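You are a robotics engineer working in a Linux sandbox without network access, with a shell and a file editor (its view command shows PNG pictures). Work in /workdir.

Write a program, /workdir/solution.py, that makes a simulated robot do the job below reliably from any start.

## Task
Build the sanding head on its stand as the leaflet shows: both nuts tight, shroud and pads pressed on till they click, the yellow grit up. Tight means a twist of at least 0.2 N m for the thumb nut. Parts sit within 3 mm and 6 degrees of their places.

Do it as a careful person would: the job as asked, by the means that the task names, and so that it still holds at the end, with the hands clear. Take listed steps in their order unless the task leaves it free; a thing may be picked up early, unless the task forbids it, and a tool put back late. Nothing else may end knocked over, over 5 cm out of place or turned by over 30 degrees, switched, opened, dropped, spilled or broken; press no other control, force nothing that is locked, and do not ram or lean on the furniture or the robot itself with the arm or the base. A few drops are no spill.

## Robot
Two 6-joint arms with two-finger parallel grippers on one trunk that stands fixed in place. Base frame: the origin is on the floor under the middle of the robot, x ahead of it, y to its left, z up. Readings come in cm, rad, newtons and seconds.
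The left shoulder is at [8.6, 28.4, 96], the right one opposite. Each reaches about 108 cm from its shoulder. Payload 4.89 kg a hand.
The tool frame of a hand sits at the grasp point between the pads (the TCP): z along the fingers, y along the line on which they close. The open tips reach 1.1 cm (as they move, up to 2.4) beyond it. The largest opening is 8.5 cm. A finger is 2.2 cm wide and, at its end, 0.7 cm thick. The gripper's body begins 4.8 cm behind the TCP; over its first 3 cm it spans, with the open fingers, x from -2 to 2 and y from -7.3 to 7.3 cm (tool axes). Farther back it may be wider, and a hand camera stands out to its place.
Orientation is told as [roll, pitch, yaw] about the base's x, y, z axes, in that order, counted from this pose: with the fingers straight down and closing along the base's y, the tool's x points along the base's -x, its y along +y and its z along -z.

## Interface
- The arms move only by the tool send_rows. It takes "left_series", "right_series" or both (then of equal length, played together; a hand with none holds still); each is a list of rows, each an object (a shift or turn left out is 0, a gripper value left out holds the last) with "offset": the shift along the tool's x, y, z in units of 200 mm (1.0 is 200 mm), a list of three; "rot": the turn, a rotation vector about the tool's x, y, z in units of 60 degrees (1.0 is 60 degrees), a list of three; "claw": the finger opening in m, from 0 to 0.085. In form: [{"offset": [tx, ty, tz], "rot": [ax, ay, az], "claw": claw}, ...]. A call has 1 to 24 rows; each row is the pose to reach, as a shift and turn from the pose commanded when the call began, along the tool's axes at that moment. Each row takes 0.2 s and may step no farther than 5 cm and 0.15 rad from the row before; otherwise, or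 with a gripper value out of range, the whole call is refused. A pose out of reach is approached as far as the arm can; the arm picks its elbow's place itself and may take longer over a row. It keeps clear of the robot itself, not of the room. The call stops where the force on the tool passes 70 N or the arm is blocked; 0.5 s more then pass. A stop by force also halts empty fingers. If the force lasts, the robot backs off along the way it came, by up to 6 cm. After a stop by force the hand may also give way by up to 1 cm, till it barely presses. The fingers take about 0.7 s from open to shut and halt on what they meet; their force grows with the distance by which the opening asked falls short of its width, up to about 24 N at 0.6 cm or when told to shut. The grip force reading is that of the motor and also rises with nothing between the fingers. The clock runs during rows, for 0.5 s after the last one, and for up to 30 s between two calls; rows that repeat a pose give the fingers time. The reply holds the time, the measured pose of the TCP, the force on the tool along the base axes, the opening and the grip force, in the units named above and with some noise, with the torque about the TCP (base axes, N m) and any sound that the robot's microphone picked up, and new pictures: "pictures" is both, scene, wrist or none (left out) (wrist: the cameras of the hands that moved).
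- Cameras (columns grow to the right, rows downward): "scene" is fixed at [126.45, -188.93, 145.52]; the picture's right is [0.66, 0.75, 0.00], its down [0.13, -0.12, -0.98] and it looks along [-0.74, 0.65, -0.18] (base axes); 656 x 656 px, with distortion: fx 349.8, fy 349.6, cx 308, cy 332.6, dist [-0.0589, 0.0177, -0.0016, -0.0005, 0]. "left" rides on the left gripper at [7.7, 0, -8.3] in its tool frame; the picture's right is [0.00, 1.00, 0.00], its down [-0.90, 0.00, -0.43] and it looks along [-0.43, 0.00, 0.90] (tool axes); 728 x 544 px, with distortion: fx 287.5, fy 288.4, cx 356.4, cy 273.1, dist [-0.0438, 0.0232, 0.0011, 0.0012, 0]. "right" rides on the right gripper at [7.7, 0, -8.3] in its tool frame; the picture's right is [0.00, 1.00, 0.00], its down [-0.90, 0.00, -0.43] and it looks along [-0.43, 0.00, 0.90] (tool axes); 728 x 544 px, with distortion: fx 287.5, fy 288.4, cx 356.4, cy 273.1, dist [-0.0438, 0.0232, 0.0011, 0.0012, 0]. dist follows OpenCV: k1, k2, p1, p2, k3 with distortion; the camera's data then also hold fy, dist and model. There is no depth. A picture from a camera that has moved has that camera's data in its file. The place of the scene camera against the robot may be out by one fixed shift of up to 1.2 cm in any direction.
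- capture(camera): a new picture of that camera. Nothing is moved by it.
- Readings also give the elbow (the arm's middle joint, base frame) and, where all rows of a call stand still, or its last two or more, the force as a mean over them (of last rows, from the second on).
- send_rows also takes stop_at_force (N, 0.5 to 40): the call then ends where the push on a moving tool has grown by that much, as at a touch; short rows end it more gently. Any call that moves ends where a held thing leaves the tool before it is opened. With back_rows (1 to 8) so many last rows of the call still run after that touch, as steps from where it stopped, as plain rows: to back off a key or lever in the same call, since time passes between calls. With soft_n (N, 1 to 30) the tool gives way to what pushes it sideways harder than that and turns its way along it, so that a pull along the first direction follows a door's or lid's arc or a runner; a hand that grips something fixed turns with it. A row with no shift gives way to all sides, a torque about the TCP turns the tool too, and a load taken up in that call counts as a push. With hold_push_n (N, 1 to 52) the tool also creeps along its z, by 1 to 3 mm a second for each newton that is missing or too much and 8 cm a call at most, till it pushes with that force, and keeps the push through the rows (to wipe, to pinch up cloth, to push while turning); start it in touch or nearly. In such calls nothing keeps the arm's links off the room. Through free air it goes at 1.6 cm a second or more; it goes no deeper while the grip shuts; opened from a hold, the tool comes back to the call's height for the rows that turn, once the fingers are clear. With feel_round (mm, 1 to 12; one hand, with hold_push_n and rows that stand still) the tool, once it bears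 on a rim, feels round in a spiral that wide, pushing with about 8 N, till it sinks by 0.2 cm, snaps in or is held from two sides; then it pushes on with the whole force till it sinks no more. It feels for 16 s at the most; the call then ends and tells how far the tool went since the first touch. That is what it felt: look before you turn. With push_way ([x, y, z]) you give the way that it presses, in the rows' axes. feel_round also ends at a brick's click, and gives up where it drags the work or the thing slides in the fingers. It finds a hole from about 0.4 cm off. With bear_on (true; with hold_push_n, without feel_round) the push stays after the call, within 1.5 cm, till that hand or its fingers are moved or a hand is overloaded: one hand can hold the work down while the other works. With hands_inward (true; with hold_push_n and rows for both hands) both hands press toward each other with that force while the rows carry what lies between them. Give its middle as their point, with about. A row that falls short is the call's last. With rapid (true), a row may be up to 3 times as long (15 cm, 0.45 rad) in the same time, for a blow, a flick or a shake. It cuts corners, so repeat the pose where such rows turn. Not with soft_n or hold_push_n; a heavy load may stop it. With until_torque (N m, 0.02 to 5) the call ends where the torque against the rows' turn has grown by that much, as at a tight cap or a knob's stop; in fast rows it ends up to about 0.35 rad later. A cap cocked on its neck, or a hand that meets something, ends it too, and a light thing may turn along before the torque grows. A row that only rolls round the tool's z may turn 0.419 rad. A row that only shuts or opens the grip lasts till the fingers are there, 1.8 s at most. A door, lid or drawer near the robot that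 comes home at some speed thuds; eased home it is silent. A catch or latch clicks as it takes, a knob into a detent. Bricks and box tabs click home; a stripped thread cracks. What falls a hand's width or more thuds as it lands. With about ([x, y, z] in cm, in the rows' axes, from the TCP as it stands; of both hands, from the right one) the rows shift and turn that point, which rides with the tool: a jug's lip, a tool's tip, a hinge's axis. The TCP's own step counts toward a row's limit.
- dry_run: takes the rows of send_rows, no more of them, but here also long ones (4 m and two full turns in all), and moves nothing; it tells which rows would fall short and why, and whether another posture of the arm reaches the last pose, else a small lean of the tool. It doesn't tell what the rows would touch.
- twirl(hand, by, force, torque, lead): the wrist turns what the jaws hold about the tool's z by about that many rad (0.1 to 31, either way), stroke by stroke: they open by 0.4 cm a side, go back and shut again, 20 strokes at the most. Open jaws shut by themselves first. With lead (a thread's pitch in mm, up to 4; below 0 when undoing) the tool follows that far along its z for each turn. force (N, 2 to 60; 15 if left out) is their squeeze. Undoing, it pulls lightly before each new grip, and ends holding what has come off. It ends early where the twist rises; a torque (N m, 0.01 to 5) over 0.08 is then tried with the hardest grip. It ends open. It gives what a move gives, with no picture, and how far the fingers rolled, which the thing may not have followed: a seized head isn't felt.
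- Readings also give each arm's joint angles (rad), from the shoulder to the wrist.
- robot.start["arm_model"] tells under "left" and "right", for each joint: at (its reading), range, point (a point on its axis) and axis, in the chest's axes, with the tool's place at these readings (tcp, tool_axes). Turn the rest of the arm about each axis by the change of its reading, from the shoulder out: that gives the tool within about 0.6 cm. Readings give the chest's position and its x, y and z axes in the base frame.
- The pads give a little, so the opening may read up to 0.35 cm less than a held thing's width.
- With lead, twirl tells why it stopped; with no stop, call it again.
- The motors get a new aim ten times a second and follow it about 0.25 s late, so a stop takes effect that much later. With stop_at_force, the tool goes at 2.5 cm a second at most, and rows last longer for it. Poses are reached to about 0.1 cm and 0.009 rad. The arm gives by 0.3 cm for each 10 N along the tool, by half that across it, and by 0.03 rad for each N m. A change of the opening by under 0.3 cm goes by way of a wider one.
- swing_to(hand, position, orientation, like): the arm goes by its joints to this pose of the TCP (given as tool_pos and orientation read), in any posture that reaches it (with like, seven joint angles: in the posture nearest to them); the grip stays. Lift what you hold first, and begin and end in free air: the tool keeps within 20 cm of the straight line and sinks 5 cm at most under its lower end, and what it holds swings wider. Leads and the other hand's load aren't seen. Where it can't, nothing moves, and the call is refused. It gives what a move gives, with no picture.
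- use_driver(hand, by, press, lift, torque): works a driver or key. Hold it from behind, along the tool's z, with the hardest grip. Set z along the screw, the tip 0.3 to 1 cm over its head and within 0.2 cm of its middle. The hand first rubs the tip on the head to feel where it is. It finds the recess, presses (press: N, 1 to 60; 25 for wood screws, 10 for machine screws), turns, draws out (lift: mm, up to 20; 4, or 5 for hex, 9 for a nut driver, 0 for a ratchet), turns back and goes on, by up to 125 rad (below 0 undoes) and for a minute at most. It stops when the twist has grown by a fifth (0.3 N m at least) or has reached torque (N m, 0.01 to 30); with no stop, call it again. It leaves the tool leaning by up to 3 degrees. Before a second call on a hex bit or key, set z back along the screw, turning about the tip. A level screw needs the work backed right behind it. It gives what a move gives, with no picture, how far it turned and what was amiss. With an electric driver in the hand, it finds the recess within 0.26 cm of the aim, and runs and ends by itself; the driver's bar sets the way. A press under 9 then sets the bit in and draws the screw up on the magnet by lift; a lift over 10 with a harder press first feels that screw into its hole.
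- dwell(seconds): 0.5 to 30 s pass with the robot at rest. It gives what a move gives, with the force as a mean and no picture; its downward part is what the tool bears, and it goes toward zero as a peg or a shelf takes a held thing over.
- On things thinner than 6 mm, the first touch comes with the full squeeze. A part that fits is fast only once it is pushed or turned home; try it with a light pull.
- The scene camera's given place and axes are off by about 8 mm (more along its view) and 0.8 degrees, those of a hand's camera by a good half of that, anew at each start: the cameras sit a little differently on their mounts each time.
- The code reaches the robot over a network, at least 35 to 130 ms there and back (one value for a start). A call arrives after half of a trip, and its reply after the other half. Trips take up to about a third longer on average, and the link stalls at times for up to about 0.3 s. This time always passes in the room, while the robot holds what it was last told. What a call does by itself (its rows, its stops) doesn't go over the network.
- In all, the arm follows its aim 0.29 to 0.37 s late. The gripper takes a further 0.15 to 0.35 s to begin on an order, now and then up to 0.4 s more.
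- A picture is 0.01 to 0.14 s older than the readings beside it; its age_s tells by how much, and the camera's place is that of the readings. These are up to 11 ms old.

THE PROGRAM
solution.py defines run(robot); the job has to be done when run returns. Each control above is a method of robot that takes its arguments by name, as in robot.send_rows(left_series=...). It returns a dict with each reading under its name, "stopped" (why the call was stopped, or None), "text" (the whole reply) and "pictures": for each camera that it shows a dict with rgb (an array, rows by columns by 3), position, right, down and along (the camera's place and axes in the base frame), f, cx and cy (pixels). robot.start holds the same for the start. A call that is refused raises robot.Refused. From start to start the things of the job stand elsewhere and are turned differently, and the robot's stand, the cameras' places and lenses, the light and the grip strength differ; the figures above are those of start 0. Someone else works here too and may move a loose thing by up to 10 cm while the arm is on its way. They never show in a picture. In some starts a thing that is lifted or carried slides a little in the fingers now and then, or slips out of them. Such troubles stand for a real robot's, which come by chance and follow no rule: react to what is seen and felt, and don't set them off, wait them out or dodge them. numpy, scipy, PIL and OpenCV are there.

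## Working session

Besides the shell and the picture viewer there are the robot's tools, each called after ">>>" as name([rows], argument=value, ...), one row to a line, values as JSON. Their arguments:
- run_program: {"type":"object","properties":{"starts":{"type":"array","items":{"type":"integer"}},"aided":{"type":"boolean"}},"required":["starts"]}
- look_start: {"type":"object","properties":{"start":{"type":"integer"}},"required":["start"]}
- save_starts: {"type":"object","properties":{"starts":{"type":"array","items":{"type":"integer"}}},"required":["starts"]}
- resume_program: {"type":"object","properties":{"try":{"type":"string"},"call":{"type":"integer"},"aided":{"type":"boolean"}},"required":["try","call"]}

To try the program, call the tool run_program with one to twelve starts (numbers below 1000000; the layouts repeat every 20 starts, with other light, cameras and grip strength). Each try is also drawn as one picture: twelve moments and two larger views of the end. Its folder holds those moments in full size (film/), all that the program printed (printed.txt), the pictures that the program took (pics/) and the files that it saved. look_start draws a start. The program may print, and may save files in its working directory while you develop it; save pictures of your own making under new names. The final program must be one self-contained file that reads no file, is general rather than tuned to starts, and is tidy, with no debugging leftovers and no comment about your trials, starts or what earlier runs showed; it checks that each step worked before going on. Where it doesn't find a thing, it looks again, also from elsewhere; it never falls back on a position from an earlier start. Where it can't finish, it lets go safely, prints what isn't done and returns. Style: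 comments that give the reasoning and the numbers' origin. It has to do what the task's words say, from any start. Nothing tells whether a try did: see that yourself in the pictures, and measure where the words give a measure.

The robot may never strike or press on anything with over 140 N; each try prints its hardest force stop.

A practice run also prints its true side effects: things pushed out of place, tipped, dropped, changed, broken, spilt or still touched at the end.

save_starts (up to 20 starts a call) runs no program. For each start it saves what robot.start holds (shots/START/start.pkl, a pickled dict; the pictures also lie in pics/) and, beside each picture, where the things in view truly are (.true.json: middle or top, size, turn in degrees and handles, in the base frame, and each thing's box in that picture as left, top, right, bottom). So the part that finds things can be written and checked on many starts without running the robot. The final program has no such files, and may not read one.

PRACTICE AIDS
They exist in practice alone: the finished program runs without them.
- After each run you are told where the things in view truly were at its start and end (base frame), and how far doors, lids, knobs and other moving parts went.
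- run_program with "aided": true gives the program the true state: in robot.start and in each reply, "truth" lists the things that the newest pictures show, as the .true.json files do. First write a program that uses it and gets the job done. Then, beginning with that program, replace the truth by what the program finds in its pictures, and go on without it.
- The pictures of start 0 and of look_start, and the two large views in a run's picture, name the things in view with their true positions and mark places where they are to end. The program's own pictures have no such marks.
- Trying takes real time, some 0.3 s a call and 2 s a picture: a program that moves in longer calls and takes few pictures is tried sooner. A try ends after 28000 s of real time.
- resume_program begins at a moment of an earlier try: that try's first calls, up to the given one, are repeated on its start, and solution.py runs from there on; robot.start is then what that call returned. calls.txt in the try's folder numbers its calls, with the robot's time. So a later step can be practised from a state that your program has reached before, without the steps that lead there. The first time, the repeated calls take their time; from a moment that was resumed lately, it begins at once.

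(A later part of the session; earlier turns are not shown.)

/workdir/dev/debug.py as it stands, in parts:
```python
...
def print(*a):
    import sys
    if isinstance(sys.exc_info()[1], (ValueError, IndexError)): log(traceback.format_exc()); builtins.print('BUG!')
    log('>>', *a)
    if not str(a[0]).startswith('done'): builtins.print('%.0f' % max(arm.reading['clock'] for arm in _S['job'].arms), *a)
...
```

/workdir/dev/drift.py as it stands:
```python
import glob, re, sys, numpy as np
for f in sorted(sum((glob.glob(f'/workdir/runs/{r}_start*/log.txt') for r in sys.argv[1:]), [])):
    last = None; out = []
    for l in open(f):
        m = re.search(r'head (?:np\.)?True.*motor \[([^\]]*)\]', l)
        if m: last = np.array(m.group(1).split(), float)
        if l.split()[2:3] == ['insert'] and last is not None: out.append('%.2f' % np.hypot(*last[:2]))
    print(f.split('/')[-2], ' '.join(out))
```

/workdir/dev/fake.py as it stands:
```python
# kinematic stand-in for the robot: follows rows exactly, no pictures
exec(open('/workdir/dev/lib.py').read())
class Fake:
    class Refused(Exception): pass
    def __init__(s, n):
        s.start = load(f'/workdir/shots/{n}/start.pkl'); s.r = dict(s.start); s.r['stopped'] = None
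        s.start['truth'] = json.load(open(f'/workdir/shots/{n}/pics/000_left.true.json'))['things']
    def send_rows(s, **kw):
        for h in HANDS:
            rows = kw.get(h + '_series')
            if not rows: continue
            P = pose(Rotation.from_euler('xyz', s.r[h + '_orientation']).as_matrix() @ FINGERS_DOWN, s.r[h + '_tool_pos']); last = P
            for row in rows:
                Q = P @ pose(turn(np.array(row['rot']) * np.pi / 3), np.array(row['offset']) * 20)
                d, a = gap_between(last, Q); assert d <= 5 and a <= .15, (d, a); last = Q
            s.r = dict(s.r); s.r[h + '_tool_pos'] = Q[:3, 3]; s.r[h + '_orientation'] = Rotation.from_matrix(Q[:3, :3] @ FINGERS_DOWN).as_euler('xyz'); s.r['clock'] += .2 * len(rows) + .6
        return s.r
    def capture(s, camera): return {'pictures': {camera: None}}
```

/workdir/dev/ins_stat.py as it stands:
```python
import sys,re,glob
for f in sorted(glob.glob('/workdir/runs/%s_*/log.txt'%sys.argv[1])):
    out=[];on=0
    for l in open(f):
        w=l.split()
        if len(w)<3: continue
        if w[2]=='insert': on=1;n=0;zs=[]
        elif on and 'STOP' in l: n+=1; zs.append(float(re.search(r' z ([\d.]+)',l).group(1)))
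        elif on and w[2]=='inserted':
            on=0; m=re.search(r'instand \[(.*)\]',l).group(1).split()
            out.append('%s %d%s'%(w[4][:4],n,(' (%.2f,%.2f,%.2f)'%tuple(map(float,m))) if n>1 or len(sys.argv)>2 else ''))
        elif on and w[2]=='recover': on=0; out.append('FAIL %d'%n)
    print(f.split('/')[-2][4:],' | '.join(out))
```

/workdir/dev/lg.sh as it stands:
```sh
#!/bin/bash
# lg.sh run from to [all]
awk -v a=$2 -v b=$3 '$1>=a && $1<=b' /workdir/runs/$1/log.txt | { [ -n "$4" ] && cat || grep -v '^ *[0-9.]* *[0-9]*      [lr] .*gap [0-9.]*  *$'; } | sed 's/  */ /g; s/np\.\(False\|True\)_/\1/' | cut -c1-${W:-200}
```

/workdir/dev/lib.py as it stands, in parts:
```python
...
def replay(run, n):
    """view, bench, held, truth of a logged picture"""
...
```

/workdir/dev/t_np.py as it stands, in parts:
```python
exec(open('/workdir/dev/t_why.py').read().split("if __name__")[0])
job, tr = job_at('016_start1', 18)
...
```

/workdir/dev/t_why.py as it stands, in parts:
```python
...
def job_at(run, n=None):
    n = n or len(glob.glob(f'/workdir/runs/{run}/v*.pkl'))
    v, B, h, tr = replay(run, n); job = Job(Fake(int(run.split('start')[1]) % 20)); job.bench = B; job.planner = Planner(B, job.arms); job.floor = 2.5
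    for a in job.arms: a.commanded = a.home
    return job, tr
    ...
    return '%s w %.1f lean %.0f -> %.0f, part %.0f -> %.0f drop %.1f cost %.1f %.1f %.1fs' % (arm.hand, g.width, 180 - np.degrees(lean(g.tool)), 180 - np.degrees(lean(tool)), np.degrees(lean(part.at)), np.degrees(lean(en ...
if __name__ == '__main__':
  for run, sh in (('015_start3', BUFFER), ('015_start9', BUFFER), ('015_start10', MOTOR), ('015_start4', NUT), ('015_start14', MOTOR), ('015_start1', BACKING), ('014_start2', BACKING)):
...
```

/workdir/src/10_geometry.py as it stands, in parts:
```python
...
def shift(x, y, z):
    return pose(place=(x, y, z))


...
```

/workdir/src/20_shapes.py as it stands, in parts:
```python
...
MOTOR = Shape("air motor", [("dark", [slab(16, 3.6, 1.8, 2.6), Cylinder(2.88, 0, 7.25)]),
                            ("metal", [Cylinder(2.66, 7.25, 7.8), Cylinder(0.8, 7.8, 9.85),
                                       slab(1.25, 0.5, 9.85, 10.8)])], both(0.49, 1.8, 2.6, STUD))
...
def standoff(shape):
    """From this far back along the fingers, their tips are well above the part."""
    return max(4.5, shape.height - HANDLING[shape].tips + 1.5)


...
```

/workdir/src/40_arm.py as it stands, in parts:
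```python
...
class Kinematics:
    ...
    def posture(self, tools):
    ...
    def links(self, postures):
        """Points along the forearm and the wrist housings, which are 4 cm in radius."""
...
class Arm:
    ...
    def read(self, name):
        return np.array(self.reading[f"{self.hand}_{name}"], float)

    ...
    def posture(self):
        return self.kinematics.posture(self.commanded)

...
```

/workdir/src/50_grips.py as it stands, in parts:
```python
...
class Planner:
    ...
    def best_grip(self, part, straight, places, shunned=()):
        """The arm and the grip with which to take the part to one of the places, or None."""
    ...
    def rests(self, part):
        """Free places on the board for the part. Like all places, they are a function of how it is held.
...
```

>>> run_program(starts=[132,133,134,135,136,137,138], aided=true)

```text
start 132: the program ran to its end; ended at 916 s after 512 calls; force stops 0; side effects: none; picture: runs/021_start132/film.png
truly, at the start (base frame, cm): adapter plate middle [48.4, 19.4, 78.1], turned 45.0 degrees; air motor middle [33.9, 24.3, 80.6], turned 60.0 degrees; rubber buffer middle [75.1, 4.2, 76.3], turned -5.0 degrees; rubber buffer middle [63.6, -16.1, 75.1], turned 135.0 degrees; dust fan middle [68.9, 12.4, 75.8], turned 65.0 degrees; thumb nut middle [47.4, 2.9, 76.0], turned 51.0 degrees; thumb nut middle [63.9, 18.8, 76.0], turned -151.0 degrees; dust shroud middle [86.0, -3.1, 76.5], turned -102.0 degrees; backing pad middle [54.5, -2.2, 75.9], turned 137.0 degrees; abrasive pad middle [67.5, -11.7, 76.5], turned -45.0 degrees; leaflet middle [85.1, 24.9, 87.3], turned -49.0 degrees; wrist stand middle [59.0, 8.8, 77.7], turned -45.0 degrees; sanding head kit board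 middle [59.0, 8.8, 75.0], turned -45.0 degrees
truly, at the end (base frame, cm): adapter plate middle [59.1, 8.9, 82.1], turned -47.0 degrees; air motor middle [59.1, 9.0, 86.2], turned -47.0 degrees; rubber buffer middle [63.5, 4.1, 81.5], turned -13.0 degrees; dust fan middle [59.1, 9.0, 89.2], turned 58.0 degrees; thumb nut middle [54.6, 13.6, 84.2], turned 25.0 degrees; thumb nut middle [63.5, 4.2, 84.2], turned -100.0 degrees; dust shroud middle [59.1, 9.0, 89.1], turned -75.0 degrees; backing pad middle [59.1, 9.0, 91.3], turned 133.0 degrees; abrasive pad middle [59.1, 9.0, 92.6], turned -46.0 degrees
truly, parts that move: sander head turns from 0 (shut) to 70 (open) degrees: -0 at the start, -0 to -0 on the way, -0 at the end; forearm link turns from 0 (shut) to 90 (open) degrees: -0 at the start, -0 to -0 on the way, -0 at the end
482 nut twisted to 0.29 N m
722 nut twisted to 0.27 N m
828 trouble: the right hand didn't arrive: stopped in row 8 (right hand): the held thing left the tool; the commanded pose is now the measured one
END undone 0 clock 916 cpu 93 calls 415 pics 97

start 133: the program ran to its end; ended at 994 s after 525 calls; force stops 0; side effects: none; picture: runs/021_start133/film.png
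truly, at the start (base frame, cm): adapter plate middle [59.0, 15.9, 78.1], turned 45.0 degrees; air motor middle [50.7, 31.8, 79.9], turned 146.0 degrees; rubber buffer middle [86.9, 1.3, 76.3], turned -177.0 degrees; rubber buffer middle [91.9, -3.5, 76.3], turned -10.0 degrees; dust fan middle [72.5, -19.9, 74.6], turned -135.0 degrees; thumb nut middle [58.8, -9.3, 74.8], turned 96.0 degrees; thumb nut middle [89.4, -18.1, 74.8], turned 43.0 degrees; dust shroud middle [100.5, -1.5, 75.3], turned -179.0 degrees; backing pad middle [84.1, -9.2, 75.9], turned -45.0 degrees; abrasive pad middle [78.1, -15.2, 76.5], turned -45.0 degrees; leaflet middle [83.7, 33.4, 87.3], turned -45.0 degrees; wrist stand middle [69.7, 5.3, 77.7], turned -45.0 degrees; sanding head kit board middle [69.7, 5.3, 75.0], turned -45.0 degrees
truly, at the end (base frame, cm): adapter plate middle [69.7, 5.3, 82.1], turned -46.0 degrees; air motor middle [69.8, 5.3, 86.2], turned 133.0 degrees; rubber buffer middle [74.2, 0.6, 81.5], turned -179.0 degrees; dust fan middle [69.8, 5.3, 89.2], turned -122.0 degrees; thumb nut middle [74.2, 0.6, 84.2], turned -168.0 degrees; thumb nut middle [65.2, 10.0, 84.2], turned 49.0 degrees; dust shroud middle [69.8, 5.3, 89.1], turned -166.0 degrees; backing pad middle [69.8, 5.3, 91.3], turned -47.0 degrees; abrasive pad middle [69.8, 5.3, 92.6], turned -46.0 degrees
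574 nut twisted to 0.31 N m
829 nut twisted to 0.35 N m
END undone 0 clock 994 cpu 91 calls 428 pics 97

start 134: the program ran to its end; ended at 854 s after 435 calls; force stops 0; side effects: none; picture: runs/021_start134/film.png
truly, at the start (base frame, cm): adapter plate middle [52.0, 8.8, 78.1], turned 45.0 degrees; air motor middle [47.8, 18.2, 80.6], turned -148.0 degrees; rubber buffer middle [47.7, -3.0, 76.3], turned 142.0 degrees; rubber buffer middle [63.3, -17.3, 76.3], turned 150.0 degrees; dust fan middle [88.9, -21.7, 74.6], turned -34.0 degrees; thumb nut middle [42.9, 24.2, 74.8], turned 109.0 degrees; thumb nut middle [67.8, -28.8, 74.8], turned 32.0 degrees; dust shroud middle [78.6, -12.3, 76.5], turned -94.0 degrees; backing pad middle [80.5, -26.6, 75.6], turned 44.0 degrees; abrasive pad middle [71.1, -22.3, 76.5], turned -45.0 degrees; wrist stand middle [62.6, -1.8, 77.7], turned -45.0 degrees; sanding head kit board middle [62.6, -1.8, 75.0], turned -45.0 degrees; leaflet middle [82.6, 22.2, 87.3], turned -55.0 degrees
truly, at the end (base frame, cm): adapter plate middle [62.6, -1.8, 82.1], turned -46.0 degrees; air motor middle [62.5, -1.8, 86.2], turned 133.0 degrees; rubber buffer middle [58.1, 2.9, 81.5], turned 154.0 degrees; rubber buffer middle [67.1, -6.5, 81.5], turned 163.0 degrees; dust fan middle [62.5, -1.8, 89.2], turned -17.0 degrees; thumb nut middle [58.1, 2.9, 84.2], turned 78.0 degrees; thumb nut middle [67.1, -6.5, 84.2], turned 55.0 degrees; dust shroud middle [62.5, -1.8, 89.1], turned -80.0 degrees; backing pad middle [62.5, -1.8, 91.3], turned 134.0 degrees; abrasive pad middle [62.5, -1.8, 92.6], turned -46.0 degrees
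truly, parts that move: sander head turns from 0 (shut) to 70 (open) degrees: -0 at the start, -0 to -0 on the way, -0 at the end; forearm link turns from 0 (shut) to 90 (open) degrees: -0 at the start, -0 to -0 on the way, -0 at the end
456 nut twisted to 0.38 N m
660 nut twisted to 0.31 N m
END undone 0 clock 854 cpu 81 calls 345 pics 90

start 135: the program ran to its end; ended at 1027 s after 570 calls; force stops 0; side effects: none; picture: runs/021_start135/film.png
truly, at the start (base frame, cm): adapter plate middle [52.0, 15.9, 78.1], turned 45.0 degrees; air motor middle [46.8, 28.7, 80.6], turned 175.0 degrees; rubber buffer middle [84.9, -0.7, 76.3], turned 72.0 degrees; rubber buffer middle [64.6, -10.7, 76.3], turned 19.0 degrees; dust fan middle [76.7, -22.6, 75.6], turned 140.0 degrees; thumb nut middle [77.9, 3.2, 76.0], turned -9.0 degrees; thumb nut middle [54.7, -11.6, 74.8], turned -112.0 degrees; dust shroud middle [92.5, -6.1, 76.0], turned -73.0 degrees; backing pad middle [70.6, 11.3, 75.9], turned 134.0 degrees; abrasive pad middle [71.1, -15.2, 76.5], turned -45.0 degrees; wrist stand middle [62.6, 5.3, 77.7], turned -45.0 degrees; leaflet middle [82.3, 27.2, 87.3], turned -39.0 degrees; sanding head kit board middle [62.6, 5.3, 75.0], turned -45.0 degrees
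truly, at the end (base frame, cm): adapter plate middle [62.6, 5.3, 82.1], turned -46.0 degrees; air motor middle [62.6, 5.3, 86.2], turned 133.0 degrees; rubber buffer middle [58.1, 10.0, 81.5], turned 85.0 degrees; rubber buffer middle [67.1, 0.7, 81.5], turned 40.0 degrees; thumb nut middle [67.1, 0.6, 84.2], turned 53.0 degrees; dust shroud middle [62.6, 5.3, 89.1], turned -58.0 degrees; backing pad middle [62.6, 5.3, 91.3], turned 132.0 degrees; abrasive pad middle [62.6, 5.3, 92.6], turned -47.0 degrees
101 trouble: a finger met something by the dust shroud
562 nut twisted to 0.34 N m
772 nut twisted to 0.31 N m
815 trouble: the dust shroud isn't where it was
END undone 0 clock 1027 cpu 107 calls 465 pics 105

start 136: the program ran to its end; ended at 943 s after 514 calls; force stops 0; side effects: none; picture: runs/021_start136/film.png
truly, at the start (base frame, cm): adapter plate middle [59.0, 15.9, 78.1], turned 45.0 degrees; air motor middle [47.9, 29.6, 79.9], turned 78.0 degrees; rubber buffer middle [55.5, -6.7, 75.1], turned -31.0 degrees; rubber buffer middle [68.4, -6.0, 76.3], turned -96.0 degrees; dust fan middle [61.7, -10.6, 74.6], turned 12.0 degrees; thumb nut middle [57.1, -2.0, 75.2], turned -172.0 degrees; thumb nut middle [78.6, 10.7, 76.0], turned -109.0 degrees; dust shroud middle [94.9, -3.3, 76.5], turned -144.0 degrees; backing pad middle [86.8, -9.3, 75.9], turned 141.0 degrees; abrasive pad middle [78.1, -15.2, 76.5], turned -45.0 degrees; wrist stand middle [69.7, 5.3, 77.7], turned -45.0 degrees; sanding head kit board middle [69.7, 5.3, 75.0], turned -45.0 degrees; leaflet middle [92.8, 24.7, 87.3], turned -40.0 degrees
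truly, at the end (base frame, cm): adapter plate middle [69.6, 5.4, 82.1], turned -46.0 degrees; air motor middle [69.6, 5.4, 86.2], turned 133.0 degrees; rubber buffer middle [74.1, 0.7, 81.5], turned -89.0 degrees; dust fan middle [69.6, 5.4, 89.2], turned 28.0 degrees; thumb nut middle [65.1, 10.1, 84.2], turned -113.0 degrees; thumb nut middle [74.1, 0.7, 84.2], turned -26.0 degrees; dust shroud middle [69.6, 5.4, 89.1], turned -121.0 degrees; backing pad middle [69.6, 5.4, 91.3], turned 134.0 degrees; abrasive pad middle [69.6, 5.4, 92.6], turned -44.0 degrees
truly, parts that move: sander head turns from 0 (shut) to 70 (open) degrees: -0 at the start, -0 to -0 on the way, -0 at the end; forearm link turns from 0 (shut) to 90 (open) degrees: -0 at the start, -0 to -0 on the way, -0 at the end
512 nut twisted to 0.31 N m
749 nut twisted to 0.29 N m
END undone 0 clock 943 cpu 85 calls 421 pics 93

start 137: the program ran to its end; ended at 991 s after 526 calls; force stops 0; side effects: none; picture: runs/021_start137/film.png
truly, at the start (base frame, cm): adapter plate middle [55.5, 5.3, 78.1], turned 45.0 degrees; air motor middle [40.2, 21.8, 76.9], turned -149.0 degrees; rubber buffer middle [48.6, -5.0, 76.3], turned -13.0 degrees; rubber buffer middle [67.3, -31.1, 75.1], turned 176.0 degrees; dust fan middle [79.8, -5.0, 75.8], turned -70.0 degrees; thumb nut middle [43.2, -2.8, 74.8], turned -29.0 degrees; thumb nut middle [72.0, -33.8, 74.8], turned 153.0 degrees; dust shroud middle [95.4, -13.6, 76.0], turned 160.0 degrees; backing pad middle [78.7, -17.0, 75.9], turned -53.0 degrees; abrasive pad middle [74.6, -25.8, 76.5], turned -45.0 degrees; leaflet middle [83.4, 20.2, 87.3], turned -44.0 degrees; wrist stand middle [66.1, -5.3, 77.7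], turned -45.0 degrees; sanding head kit board middle [66.1, -5.3, 75.0], turned -45.0 degrees
truly, at the end (base frame, cm): adapter plate middle [66.2, -5.3, 82.1], turned -46.0 degrees; air motor middle [66.3, -5.4, 86.2], turned 133.0 degrees; rubber buffer middle [61.8, -0.6, 81.5], turned -18.0 degrees; rubber buffer middle [70.7, -10.1, 81.5], turned -163.0 degrees; dust fan middle [66.2, -5.4, 89.2], turned -62.0 degrees; thumb nut middle [61.7, -0.6, 84.2], turned -74.0 degrees; thumb nut middle [70.7, -10.0, 84.2], turned -174.0 degrees; dust shroud middle [66.3, -5.4, 89.1], turned 170.0 degrees; backing pad middle [66.3, -5.4, 91.3], turned -46.0 degrees; abrasive pad middle [66.3, -5.4, 92.6], turned -46.0 degrees
127 trouble: the right hand didn't arrive: it fell short
135 trouble: the right hand didn't arrive: it fell short
570 nut twisted to 0.31 N m
818 nut twisted to 0.34 N m
END undone 0 clock 991 cpu 109 calls 419 pics 107

start 138: the program ran to its end; ended at 1071 s after 553 calls; force stops 0; side effects: none; picture: runs/021_start138/film.png
truly, at the start (base frame, cm): adapter plate middle [55.5, 6.7, 78.1], turned 51.0 degrees; air motor middle [46.7, 28.9, 76.9], turned 47.0 degrees; rubber buffer middle [77.1, 13.7, 76.3], turned -133.0 degrees; rubber buffer middle [72.1, 19.9, 76.3], turned -75.0 degrees; dust fan middle [65.3, -4.6, 75.8], turned 31.0 degrees; thumb nut middle [80.7, -8.0, 76.0], turned -15.0 degrees; thumb nut middle [96.3, -17.7, 75.0], turned 43.0 degrees; dust shroud middle [93.8, -7.9, 76.5], turned 128.0 degrees; backing pad middle [87.7, -12.7, 75.9], turned -45.0 degrees; abrasive pad middle [81.7, -18.7, 76.5], turned -45.0 degrees; wrist stand middle [73.2, 1.8, 77.7], turned -45.0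 degrees; sanding head kit board middle [73.2, 1.8, 75.0], turned -45.0 degrees; leaflet middle [95.4, 23.1, 87.3], turned -47.0 degrees
truly, at the end (base frame, cm): adapter plate middle [73.2, 1.6, 82.1], turned 134.0 degrees; air motor middle [73.3, 1.6, 86.2], turned -47.0 degrees; rubber buffer middle [68.8, 6.3, 81.5], turned -135.0 degrees; rubber buffer middle [77.7, -3.1, 81.5], turned -92.0 degrees; dust fan middle [73.3, 1.7, 89.2], turned 46.0 degrees; thumb nut middle [68.8, 6.3, 84.2], turned -29.0 degrees; thumb nut middle [77.7, -3.1, 84.2], turned 145.0 degrees; dust shroud middle [73.3, 1.6, 89.1], turned 137.0 degrees; backing pad middle [73.3, 1.6, 91.3], turned -47.0 degrees; abrasive pad middle [73.3, 1.6, 92.6], turned -47.0 degrees
648 nut twisted to 0.33 N m
881 nut twisted to 0.31 N m
END undone 0 clock 1071 cpu 107 calls 453 pics 100
```

```bash
cd /workdir; dev/lg.sh 021_start137 110 175; echo; dev/lg.sh 021_start135 85 112; python3 dev/ins_stat.py 021; python3 dev/drift.py 020 021; ls runs/021_start137 | grep -v pkl; grep -n -i "short" runs/021_start137/*.txt | cut -c1-400 | head
```

```text
 112.6 47 r 18 [4] err [-0.04 -0.1 0.89] z 77.61 F [ 0.1 -0.6 0.4] T [0.04 0.03 0. ] gap 5.95 STOP 13 (right hand): force 
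 117.1 48 confirm dust shroud True 0.58 [16] ERR [-0.01 -0.02 0. ] tilt 0.1/0 yaw -19.1/-173.0
 117.1 48 take
 117.1 49 grip air motor pitched ('right', 'w 5.8 lean 52 yaw -83')
 120.9 50 confirm air motor True 0.45 [17] ERR [-0.05 0.04 0.03] tilt 88.6/90 yaw -149.1/-149.0
 120.9 51 grip air motor pitched ('right', 'w 5.8 lean 52 yaw -83')
 126.7 51 >> trouble: the right hand didn't arrive: it fell short
 126.7 51 recover
 126.7 51 take
 126.7 53 grip air motor pitched ('left', 'w 5.8 lean 44 yaw 138')
 135.4 53 >> trouble: the right hand didn't arrive: it fell short
 135.4 53 recover
 135.4 53 take
 135.4 55 grip air motor pitched ('right', 'w 5.8 lean 20 yaw 118')
 143.6 55 confirm air motor True 0.44 [18] ERR [-0.01 0.07 0.03] tilt 88.6/90 yaw -149.0/-149.0
 143.6 56 grip air motor pitched ('right', 'w 5.8 lean 20 yaw 118')
 147.0 57 confirm air motor True 0.50 [18, 19] ERR [ 0.03 0. -0.09] tilt 89.1/90 yaw -149.0/-149.0
 147.0 58 grip air motor pitched ('right', 'w 5.8 lean 21 yaw 118')
 158.0 58 lift
 159.9 58 set_down
 170.1 59 r 18 [4] err [0.02 0.05 0.93] z 81.31 F [ 1. 0.7 -3.5] T [ 0.08 0. -0.05] gap 5.75 STOP 12 (right hand): force 
 173.3 59 take_stock

 88.5 53 confirm dust shroud True 0.59 [15] ERR [-0.18 0.02 -0.09] tilt 15.4/14 yaw -51.9/-73.0
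 88.5 55 grip dust shroud pitched ('right', 'w 6.0 lean 10 yaw -153')
 93.7 55 confirm dust shroud True 0.73 [15, 16] ERR [-0.2 0.03 0.03] tilt 14.1/14 yaw -39.1/-73.0
 93.7 56 grip dust shroud pitched ('right', 'w 6.0 lean 10 yaw -152')
 99.7 56 r 4 [4] err [ 0.02 -0.07 0.26] z 77.88 F [0.7 0.2 0.2] T [-0.05 -0.04 -0.01] gap 7.52 STOP 4 (right hand): force 
 101.2 56 >> trouble: a finger met something by the dust shroud
 101.2 56 recover
 101.2 56 take
 101.2 57 grip dust shroud pitched ('right', 'w 6.0 lean 19 yaw 152')
 104.8 58 confirm dust shroud True 0.76 [17] ERR [-0.15 0.02 0.03] tilt 14.1/14 yaw -39.2/-73.0
 104.8 59 grip dust shroud pitched ('right', 'w 6.0 lean 19 yaw 152')
 107.7 59 confirm dust shroud True 0.78 [17, 18] ERR [-0.13 0.02 -0. ] tilt 14.1/14 yaw -48.6/-73.0
 107.7 60 grip dust shroud pitched ('right', 'w 6.0 lean 19 yaw 151')
start132 plat 0 | buff 1 | buff 1 | moto 0 | nut 1 | nut 2 (0.03,0.01,0.73) | fan 0 | shro 0 | pad 0 | pad 0
start133 plat 0 | buff 11 (-0.06,-0.15,0.03) | buff 3 (-0.06,0.10,0.02) | moto 0 | nut 1 | nut 2 (-0.03,-0.04,0.76) | fan 0 | shro 0 | pad 0 | pad 0
start134 plat 0 | buff 1 | buff 0 | moto 3 (-0.09,0.05,0.00) | nut 0 | nut 1 | fan 0 | shro 0 | pad 0 | pad 0
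start135 plat 0 | buff 0 | buff 6 (0.03,-0.14,0.00) | moto 0 | nut 10 (0.22,0.03,0.74) | nut 1 | fan 0 | shro 0 | pad 5 (-0.04,0.08,0.14) | pad 0
start136 plat 0 | buff 1 | buff 3 (0.11,0.02,-0.02) | moto 0 | nut 7 (-0.02,-0.20,0.74) | nut 5 (0.15,-0.04,0.71) | fan 2 (0.12,-0.02,0.01) | shro 0 | pad 0 | pad 0
start137 plat 0 | buff 1 | buff 0 | moto 0 | nut 0 | nut 2 (-0.07,-0.02,0.73) | fan 0 | shro 0 | pad 0 | pad 0
start138 plat 1 | buff 11 (0.12,-0.08,-0.01) | buff 2 (-0.15,-0.14,-0.02) | moto 2 (0.02,-0.04,0.10) | nut 1 | nut 0 | fan 1 | shro 0 | pad 1 | pad 0
020_start123 0.03 0.11 0.12 0.10 0.12 0.07
020_start124 0.09 0.18 0.13 0.08 0.09 0.10
020_start127 0.04 0.07 0.04 0.02 0.05 0.04
020_start128 0.09 0.16 0.03 0.01 0.10 0.03
020_start129 0.07 0.16 0.08 0.15 0.03 0.16
020_start130 0.08 0.10 0.18 0.19 0.20 0.23
020_start131 0.06 0.14 0.04 0.06 0.09 0.05
021_start132 0.13 0.08 0.12 0.07 0.07 0.09
021_start133 0.05 0.04 0.06 0.04 0.04 0.04
021_start134 0.06 0.04 0.04 0.03 0.05 0.04
021_start135 0.10 0.09 0.16 0.11 0.17 0.12
021_start136 0.10 0.15 0.13 0.13 0.07 0.07
021_start137 0.02 0.12 0.05 0.08 0.10 0.06
021_start138 0.18 0.10 0.11 0.11 0.05 0.09
calls.txt
film
film.png
log.txt
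pics
printed.txt
solution.py
runs/021_start137/log.txt:27: 126.7   51 >> trouble: the right hand didn't arrive: it fell short
runs/021_start137/log.txt:31: 135.4   53 >> trouble: the right hand didn't arrive: it fell short
runs/021_start137/printed.txt:1:127 trouble: the right hand didn't arrive: it fell short
runs/021_start137/printed.txt:2:135 trouble: the right hand didn't arrive: it fell short
```

```bash
cd /workdir && awk '$2>112 && $2<146' runs/021_start137/calls.txt | tr '\n' ';'; cat > dev/t_short.py <<'E'
exec(open('/workdir/dev/t_why.py').read().split("if __name__")[0])
job, tr = job_at('021_start137', 18)
v = replay('021_start137', 17)[0]
arm = job.arms[1]; job.planner.active = arm; arm.commanded = v.tool
part, = [p for p in job.bench.loose if p.shape is MOTOR]
a, g = job.planner.best_grip(part, False, job.planner.rests(part))
goal = g.tool @ shift(0, 0, -standoff(MOTOR)); K = arm.kinematics
print(a.hand, goal, arm.posture, K.posture(goal), K.links(K.posture(goal)).round(0))
E
python3 dev/t_short.py
```

```text
42 112.6 s send_rows;43 114.1 s send_rows;44 115.5 s send_rows;45 117.1 s send_rows;46 117.2 s capture;47 120.9 s send_rows;48 121.0 s capture;49 126.7 s send_rows;50 133.8 s send_rows;51 135.4 s send_rows;52 142.8 s send_rows;53 143.6 s send_rows;54 143.7 s capture;right [[ 0.087 -0.794  0.601 35.017]
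 [-0.719 -0.468 -0.514 26.119]
 [ 0.69  -0.387 -0.612 82.293]
 [ 0.     0.     0.     1.   ]] [ 0.905 74.901 18.696 -0.296  0.035  0.671] [ 1.229 71.676  5.302 -0.433 -0.831  0.5  ] [[ 18.  -8. 118.]
 [ 19.  -4. 116.]
 [ 21.  -0. 114.]
 [ 22.   3. 113.]
 [ 23.   7. 111.]
 [ 25.  11. 109.]
 [ 26.  14. 107.]
 [ 27.  18. 105.]
 [ 29.  22. 103.]
 [ 30.  26. 101.]
 [ 33.  25. 101.]
 [ 29.  26. 101.]
 [ 25.  27. 101.]
 [ 21.  29. 101.]
 [ 17.  30. 101.]
 [ 17.  28. 102.]
 [ 18.  32. 100.]
 [ 19.  35.  99.]
 [ 20.  39.  97.]
 [ 19.  40.  98.]
 [ 21.  38.  96.]
 [ 23.  36.  94.]
 [ 25.  34.  92.]]
```

```bash
cd /workdir && cat dev/t_mc.py; (python3 dev/t_mc.py 1 60 | tail -8) 2>&1 | cut -c1-200
```

```text
exec(open('/workdir/dev/t_why.py').read().split("if __name__")[0])
rng = np.random.default_rng(int(sys.argv[1])); out = collections.Counter()
runs = ['015_start5', '015_start7', '015_start8', '015_start11', '015_start13', '014_start0']
def states(run):
    seen = {}
    for f in sorted(glob.glob(f'/workdir/runs/{run}/v*.pkl'))[14::3]:
        d = load(f); k = sum(h for _, _, h in d['state']) - 1
        if not d['held'] and len(d['state']) == 12: seen.setdefault(k, int(f[-7:-4]))
    return seen
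ST = {r: states(r) for r in runs}
for trial in range(int(sys.argv[2])):
    run = runs[rng.integers(len(runs))]; k = rng.choice([k for k in ST[run] if k < 10]); job, _ = job_at(run, ST[run][k]); B = job.bench; step = STEPS[k]; sh = step.shape
    p = [q for q in B.loose if q.shape is sh][0]; others = B.things(but=p)
    while True:
        near = rng.random() < 0.6
        u, v = rng.normal(0, (11, 8)) if near else (rng.uniform(-38, 38), rng.uniform(-20, 24))
        way = rng.choice([0, np.pi / 2, np.pi] if sh.round else [0, np.pi / 2] if sh is MOTOR else [0, 0, np.pi] if sh is not PLATE else [0, 2.05])
        R = turn(UP * rng.uniform(0, 7)) @ turn([way, 0, 0]); pts = (sh.skin - sh.middle) @ R.T; c = carry(B.board.at, [u, v, 0])
        level = 1.15 if abs(u) < 8 and abs(v) < 4.5 else 0 if abs(u) < 28.5 and abs(v) < 12.5 else -1.2
        c[2] += level - pts[:, 2].min(); p.at = pose(R, c - R @ sh.middle)
        if Room(things=[B.board, *others]).distance(carry(p.at, sh.skin)).min() > -0.01: break
    straight = job.planner.best_grip(p, True, job.seats(step))
    s = 'straight' if straight else tell(job, p)[0]; key = s.split()[0] if s[0] in 'sN' else 'staged'; out[key] += 1
    log = ''
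    if key == 'NONE':
        shun = []
        for n in range(5):
            t = time.time(); r = job.planner.best_shove(p, shun)
            if not r: log += ' noshove %.0fs' % (time.time() - t); out['stuck'] += 1; break
            arm, a, b = r; w = (b - a)[:3, 3]; p.at = moved(p.at, w - 0.6 * unit(w)); shun.append(a)
            q = carry(p.at, sh.skin); lv = max(l for l, th in ((1.15, Shape('x', [('wood', [slab(17, 10, -9, 30)])])), (0, Shape('x', [('wood', [slab(58, 26, -9, 30)])])), (-1.2, None)) if th is None or Thing(th, B.board.at).distance(q).min() < 0)
            p.at = moved(p.at, UP * (B.board.at[2, 3] + lv - q[:, 2].min()))
            log += ' shove(l%.0f %.0fs)->%.0f,%.0f' % (180 - np.degrees(lean(a)), time.time() - t, *carry(inverse(B.board.at), p.middle)[:2])
            if job.planner.best_grip(p, True, job.seats(step)) or tell(job, p)[1]: log += ' OK'; break
        else: out['stuck'] += 1
    if key == 'NONE': print(run[-7:], k, sh.name, 'way %.0f' % np.degrees(way), 'uv %.0f %.0f' % (u, v), 'lev', level, 'xy', c[:2].round(0), 'yaw %.0f' % np.degrees(heading(inverse(B.board.at) @ p.at)), log, flush=True)
print(out)
_start8 2 rubber buffer way 90 uv 2 4 lev 1.15 xy [67.  0.] yaw 30  shove(l52 2s)->2,9 OK
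_start8 5 thumb nut way 180 uv -5 2 lev 1.15 xy [60.  3.] yaw -108  noshove 16s
start13 4 thumb nut way 0 uv 30 23 lev -1.2 xy [107.   1.] yaw 146  noshove 5s
_start5 9 abrasive pad way 0 uv -6 2 lev 1.15 xy [64. 22.] yaw 75  shove(l34 5s)->-9,-1 OK
Counter({'staged': 33, 'straight': 23, 'NONE': 4, 'stuck': 2})
```

```bash
cd /workdir && ls && ls dev src && wc -l src/*.py && cat build.sh && cat dev/ed.py
```

```text
__pycache__
build.sh
dev
pics
runs
shots
solution.py
src
start0
truth_tab.py
dev:
base.py
colstat.py
debug.py
drift.py
ed.py
exp1.py
exp2.py
exp3.py
exp4.py
exp5.py
exp6.py
exp7.py
exp8.py
fake.py
grid.py
handm.py
ins_stat.py
lg.sh
lib.py
meas.py
mech.py
mont.py
par.sh
src_015
survey_exp.py
t1.py
t2.py
t3.py
t4.py
t5.py
t_cal.py
t_cal2.py
t_glare.py
t_head.py
t_hold.py
t_m.py
t_m2.py
t_mc.py
t_neigh.py
t_np.py
t_one.py
t_parts.py
t_rigid.py
t_see.py
t_short.py
t_stand.py
t_survey.py
t_why.py

src:
10_geometry.py
20_shapes.py
30_vision.py
35_bench.py
40_arm.py
50_grips.py
60_job.py
   146 src/10_geometry.py
   238 src/20_shapes.py
   428 src/30_vision.py
   184 src/35_bench.py
   301 src/40_arm.py
   253 src/50_grips.py
   620 src/60_job.py
  2170 total
#!/bin/bash
# ./build.sh [debug]
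cd /workdir; cat src/[0-9]*.py > solution.py; [ "$1" = debug ] && cat dev/debug.py >> solution.py; python3 -m py_compile solution.py && wc -l solution.py
def sub(path, old, new):
    p='/workdir/'+path; s=open(p).read()
    assert s.count(old)==1, (path, s.count(old), old[:60])
    open(p,'w').write(s.replace(old,new))
def between(path, first, last, new):
    """replace from the start of `first` up to (not including) `last`"""
    p='/workdir/'+path; s=open(p).read()
    assert s.count(first)==1, (path, s.count(first), first[:60])
    i=s.index(first); j=s.index(last,i+len(first)) if last else len(s)
    open(p,'w').write(s[:i]+new+s[j:])
V,B,A,G,J,S='src/30_vision.py','src/35_bench.py','src/40_arm.py','src/50_grips.py','src/60_job.py','src/20_shapes.py'
```

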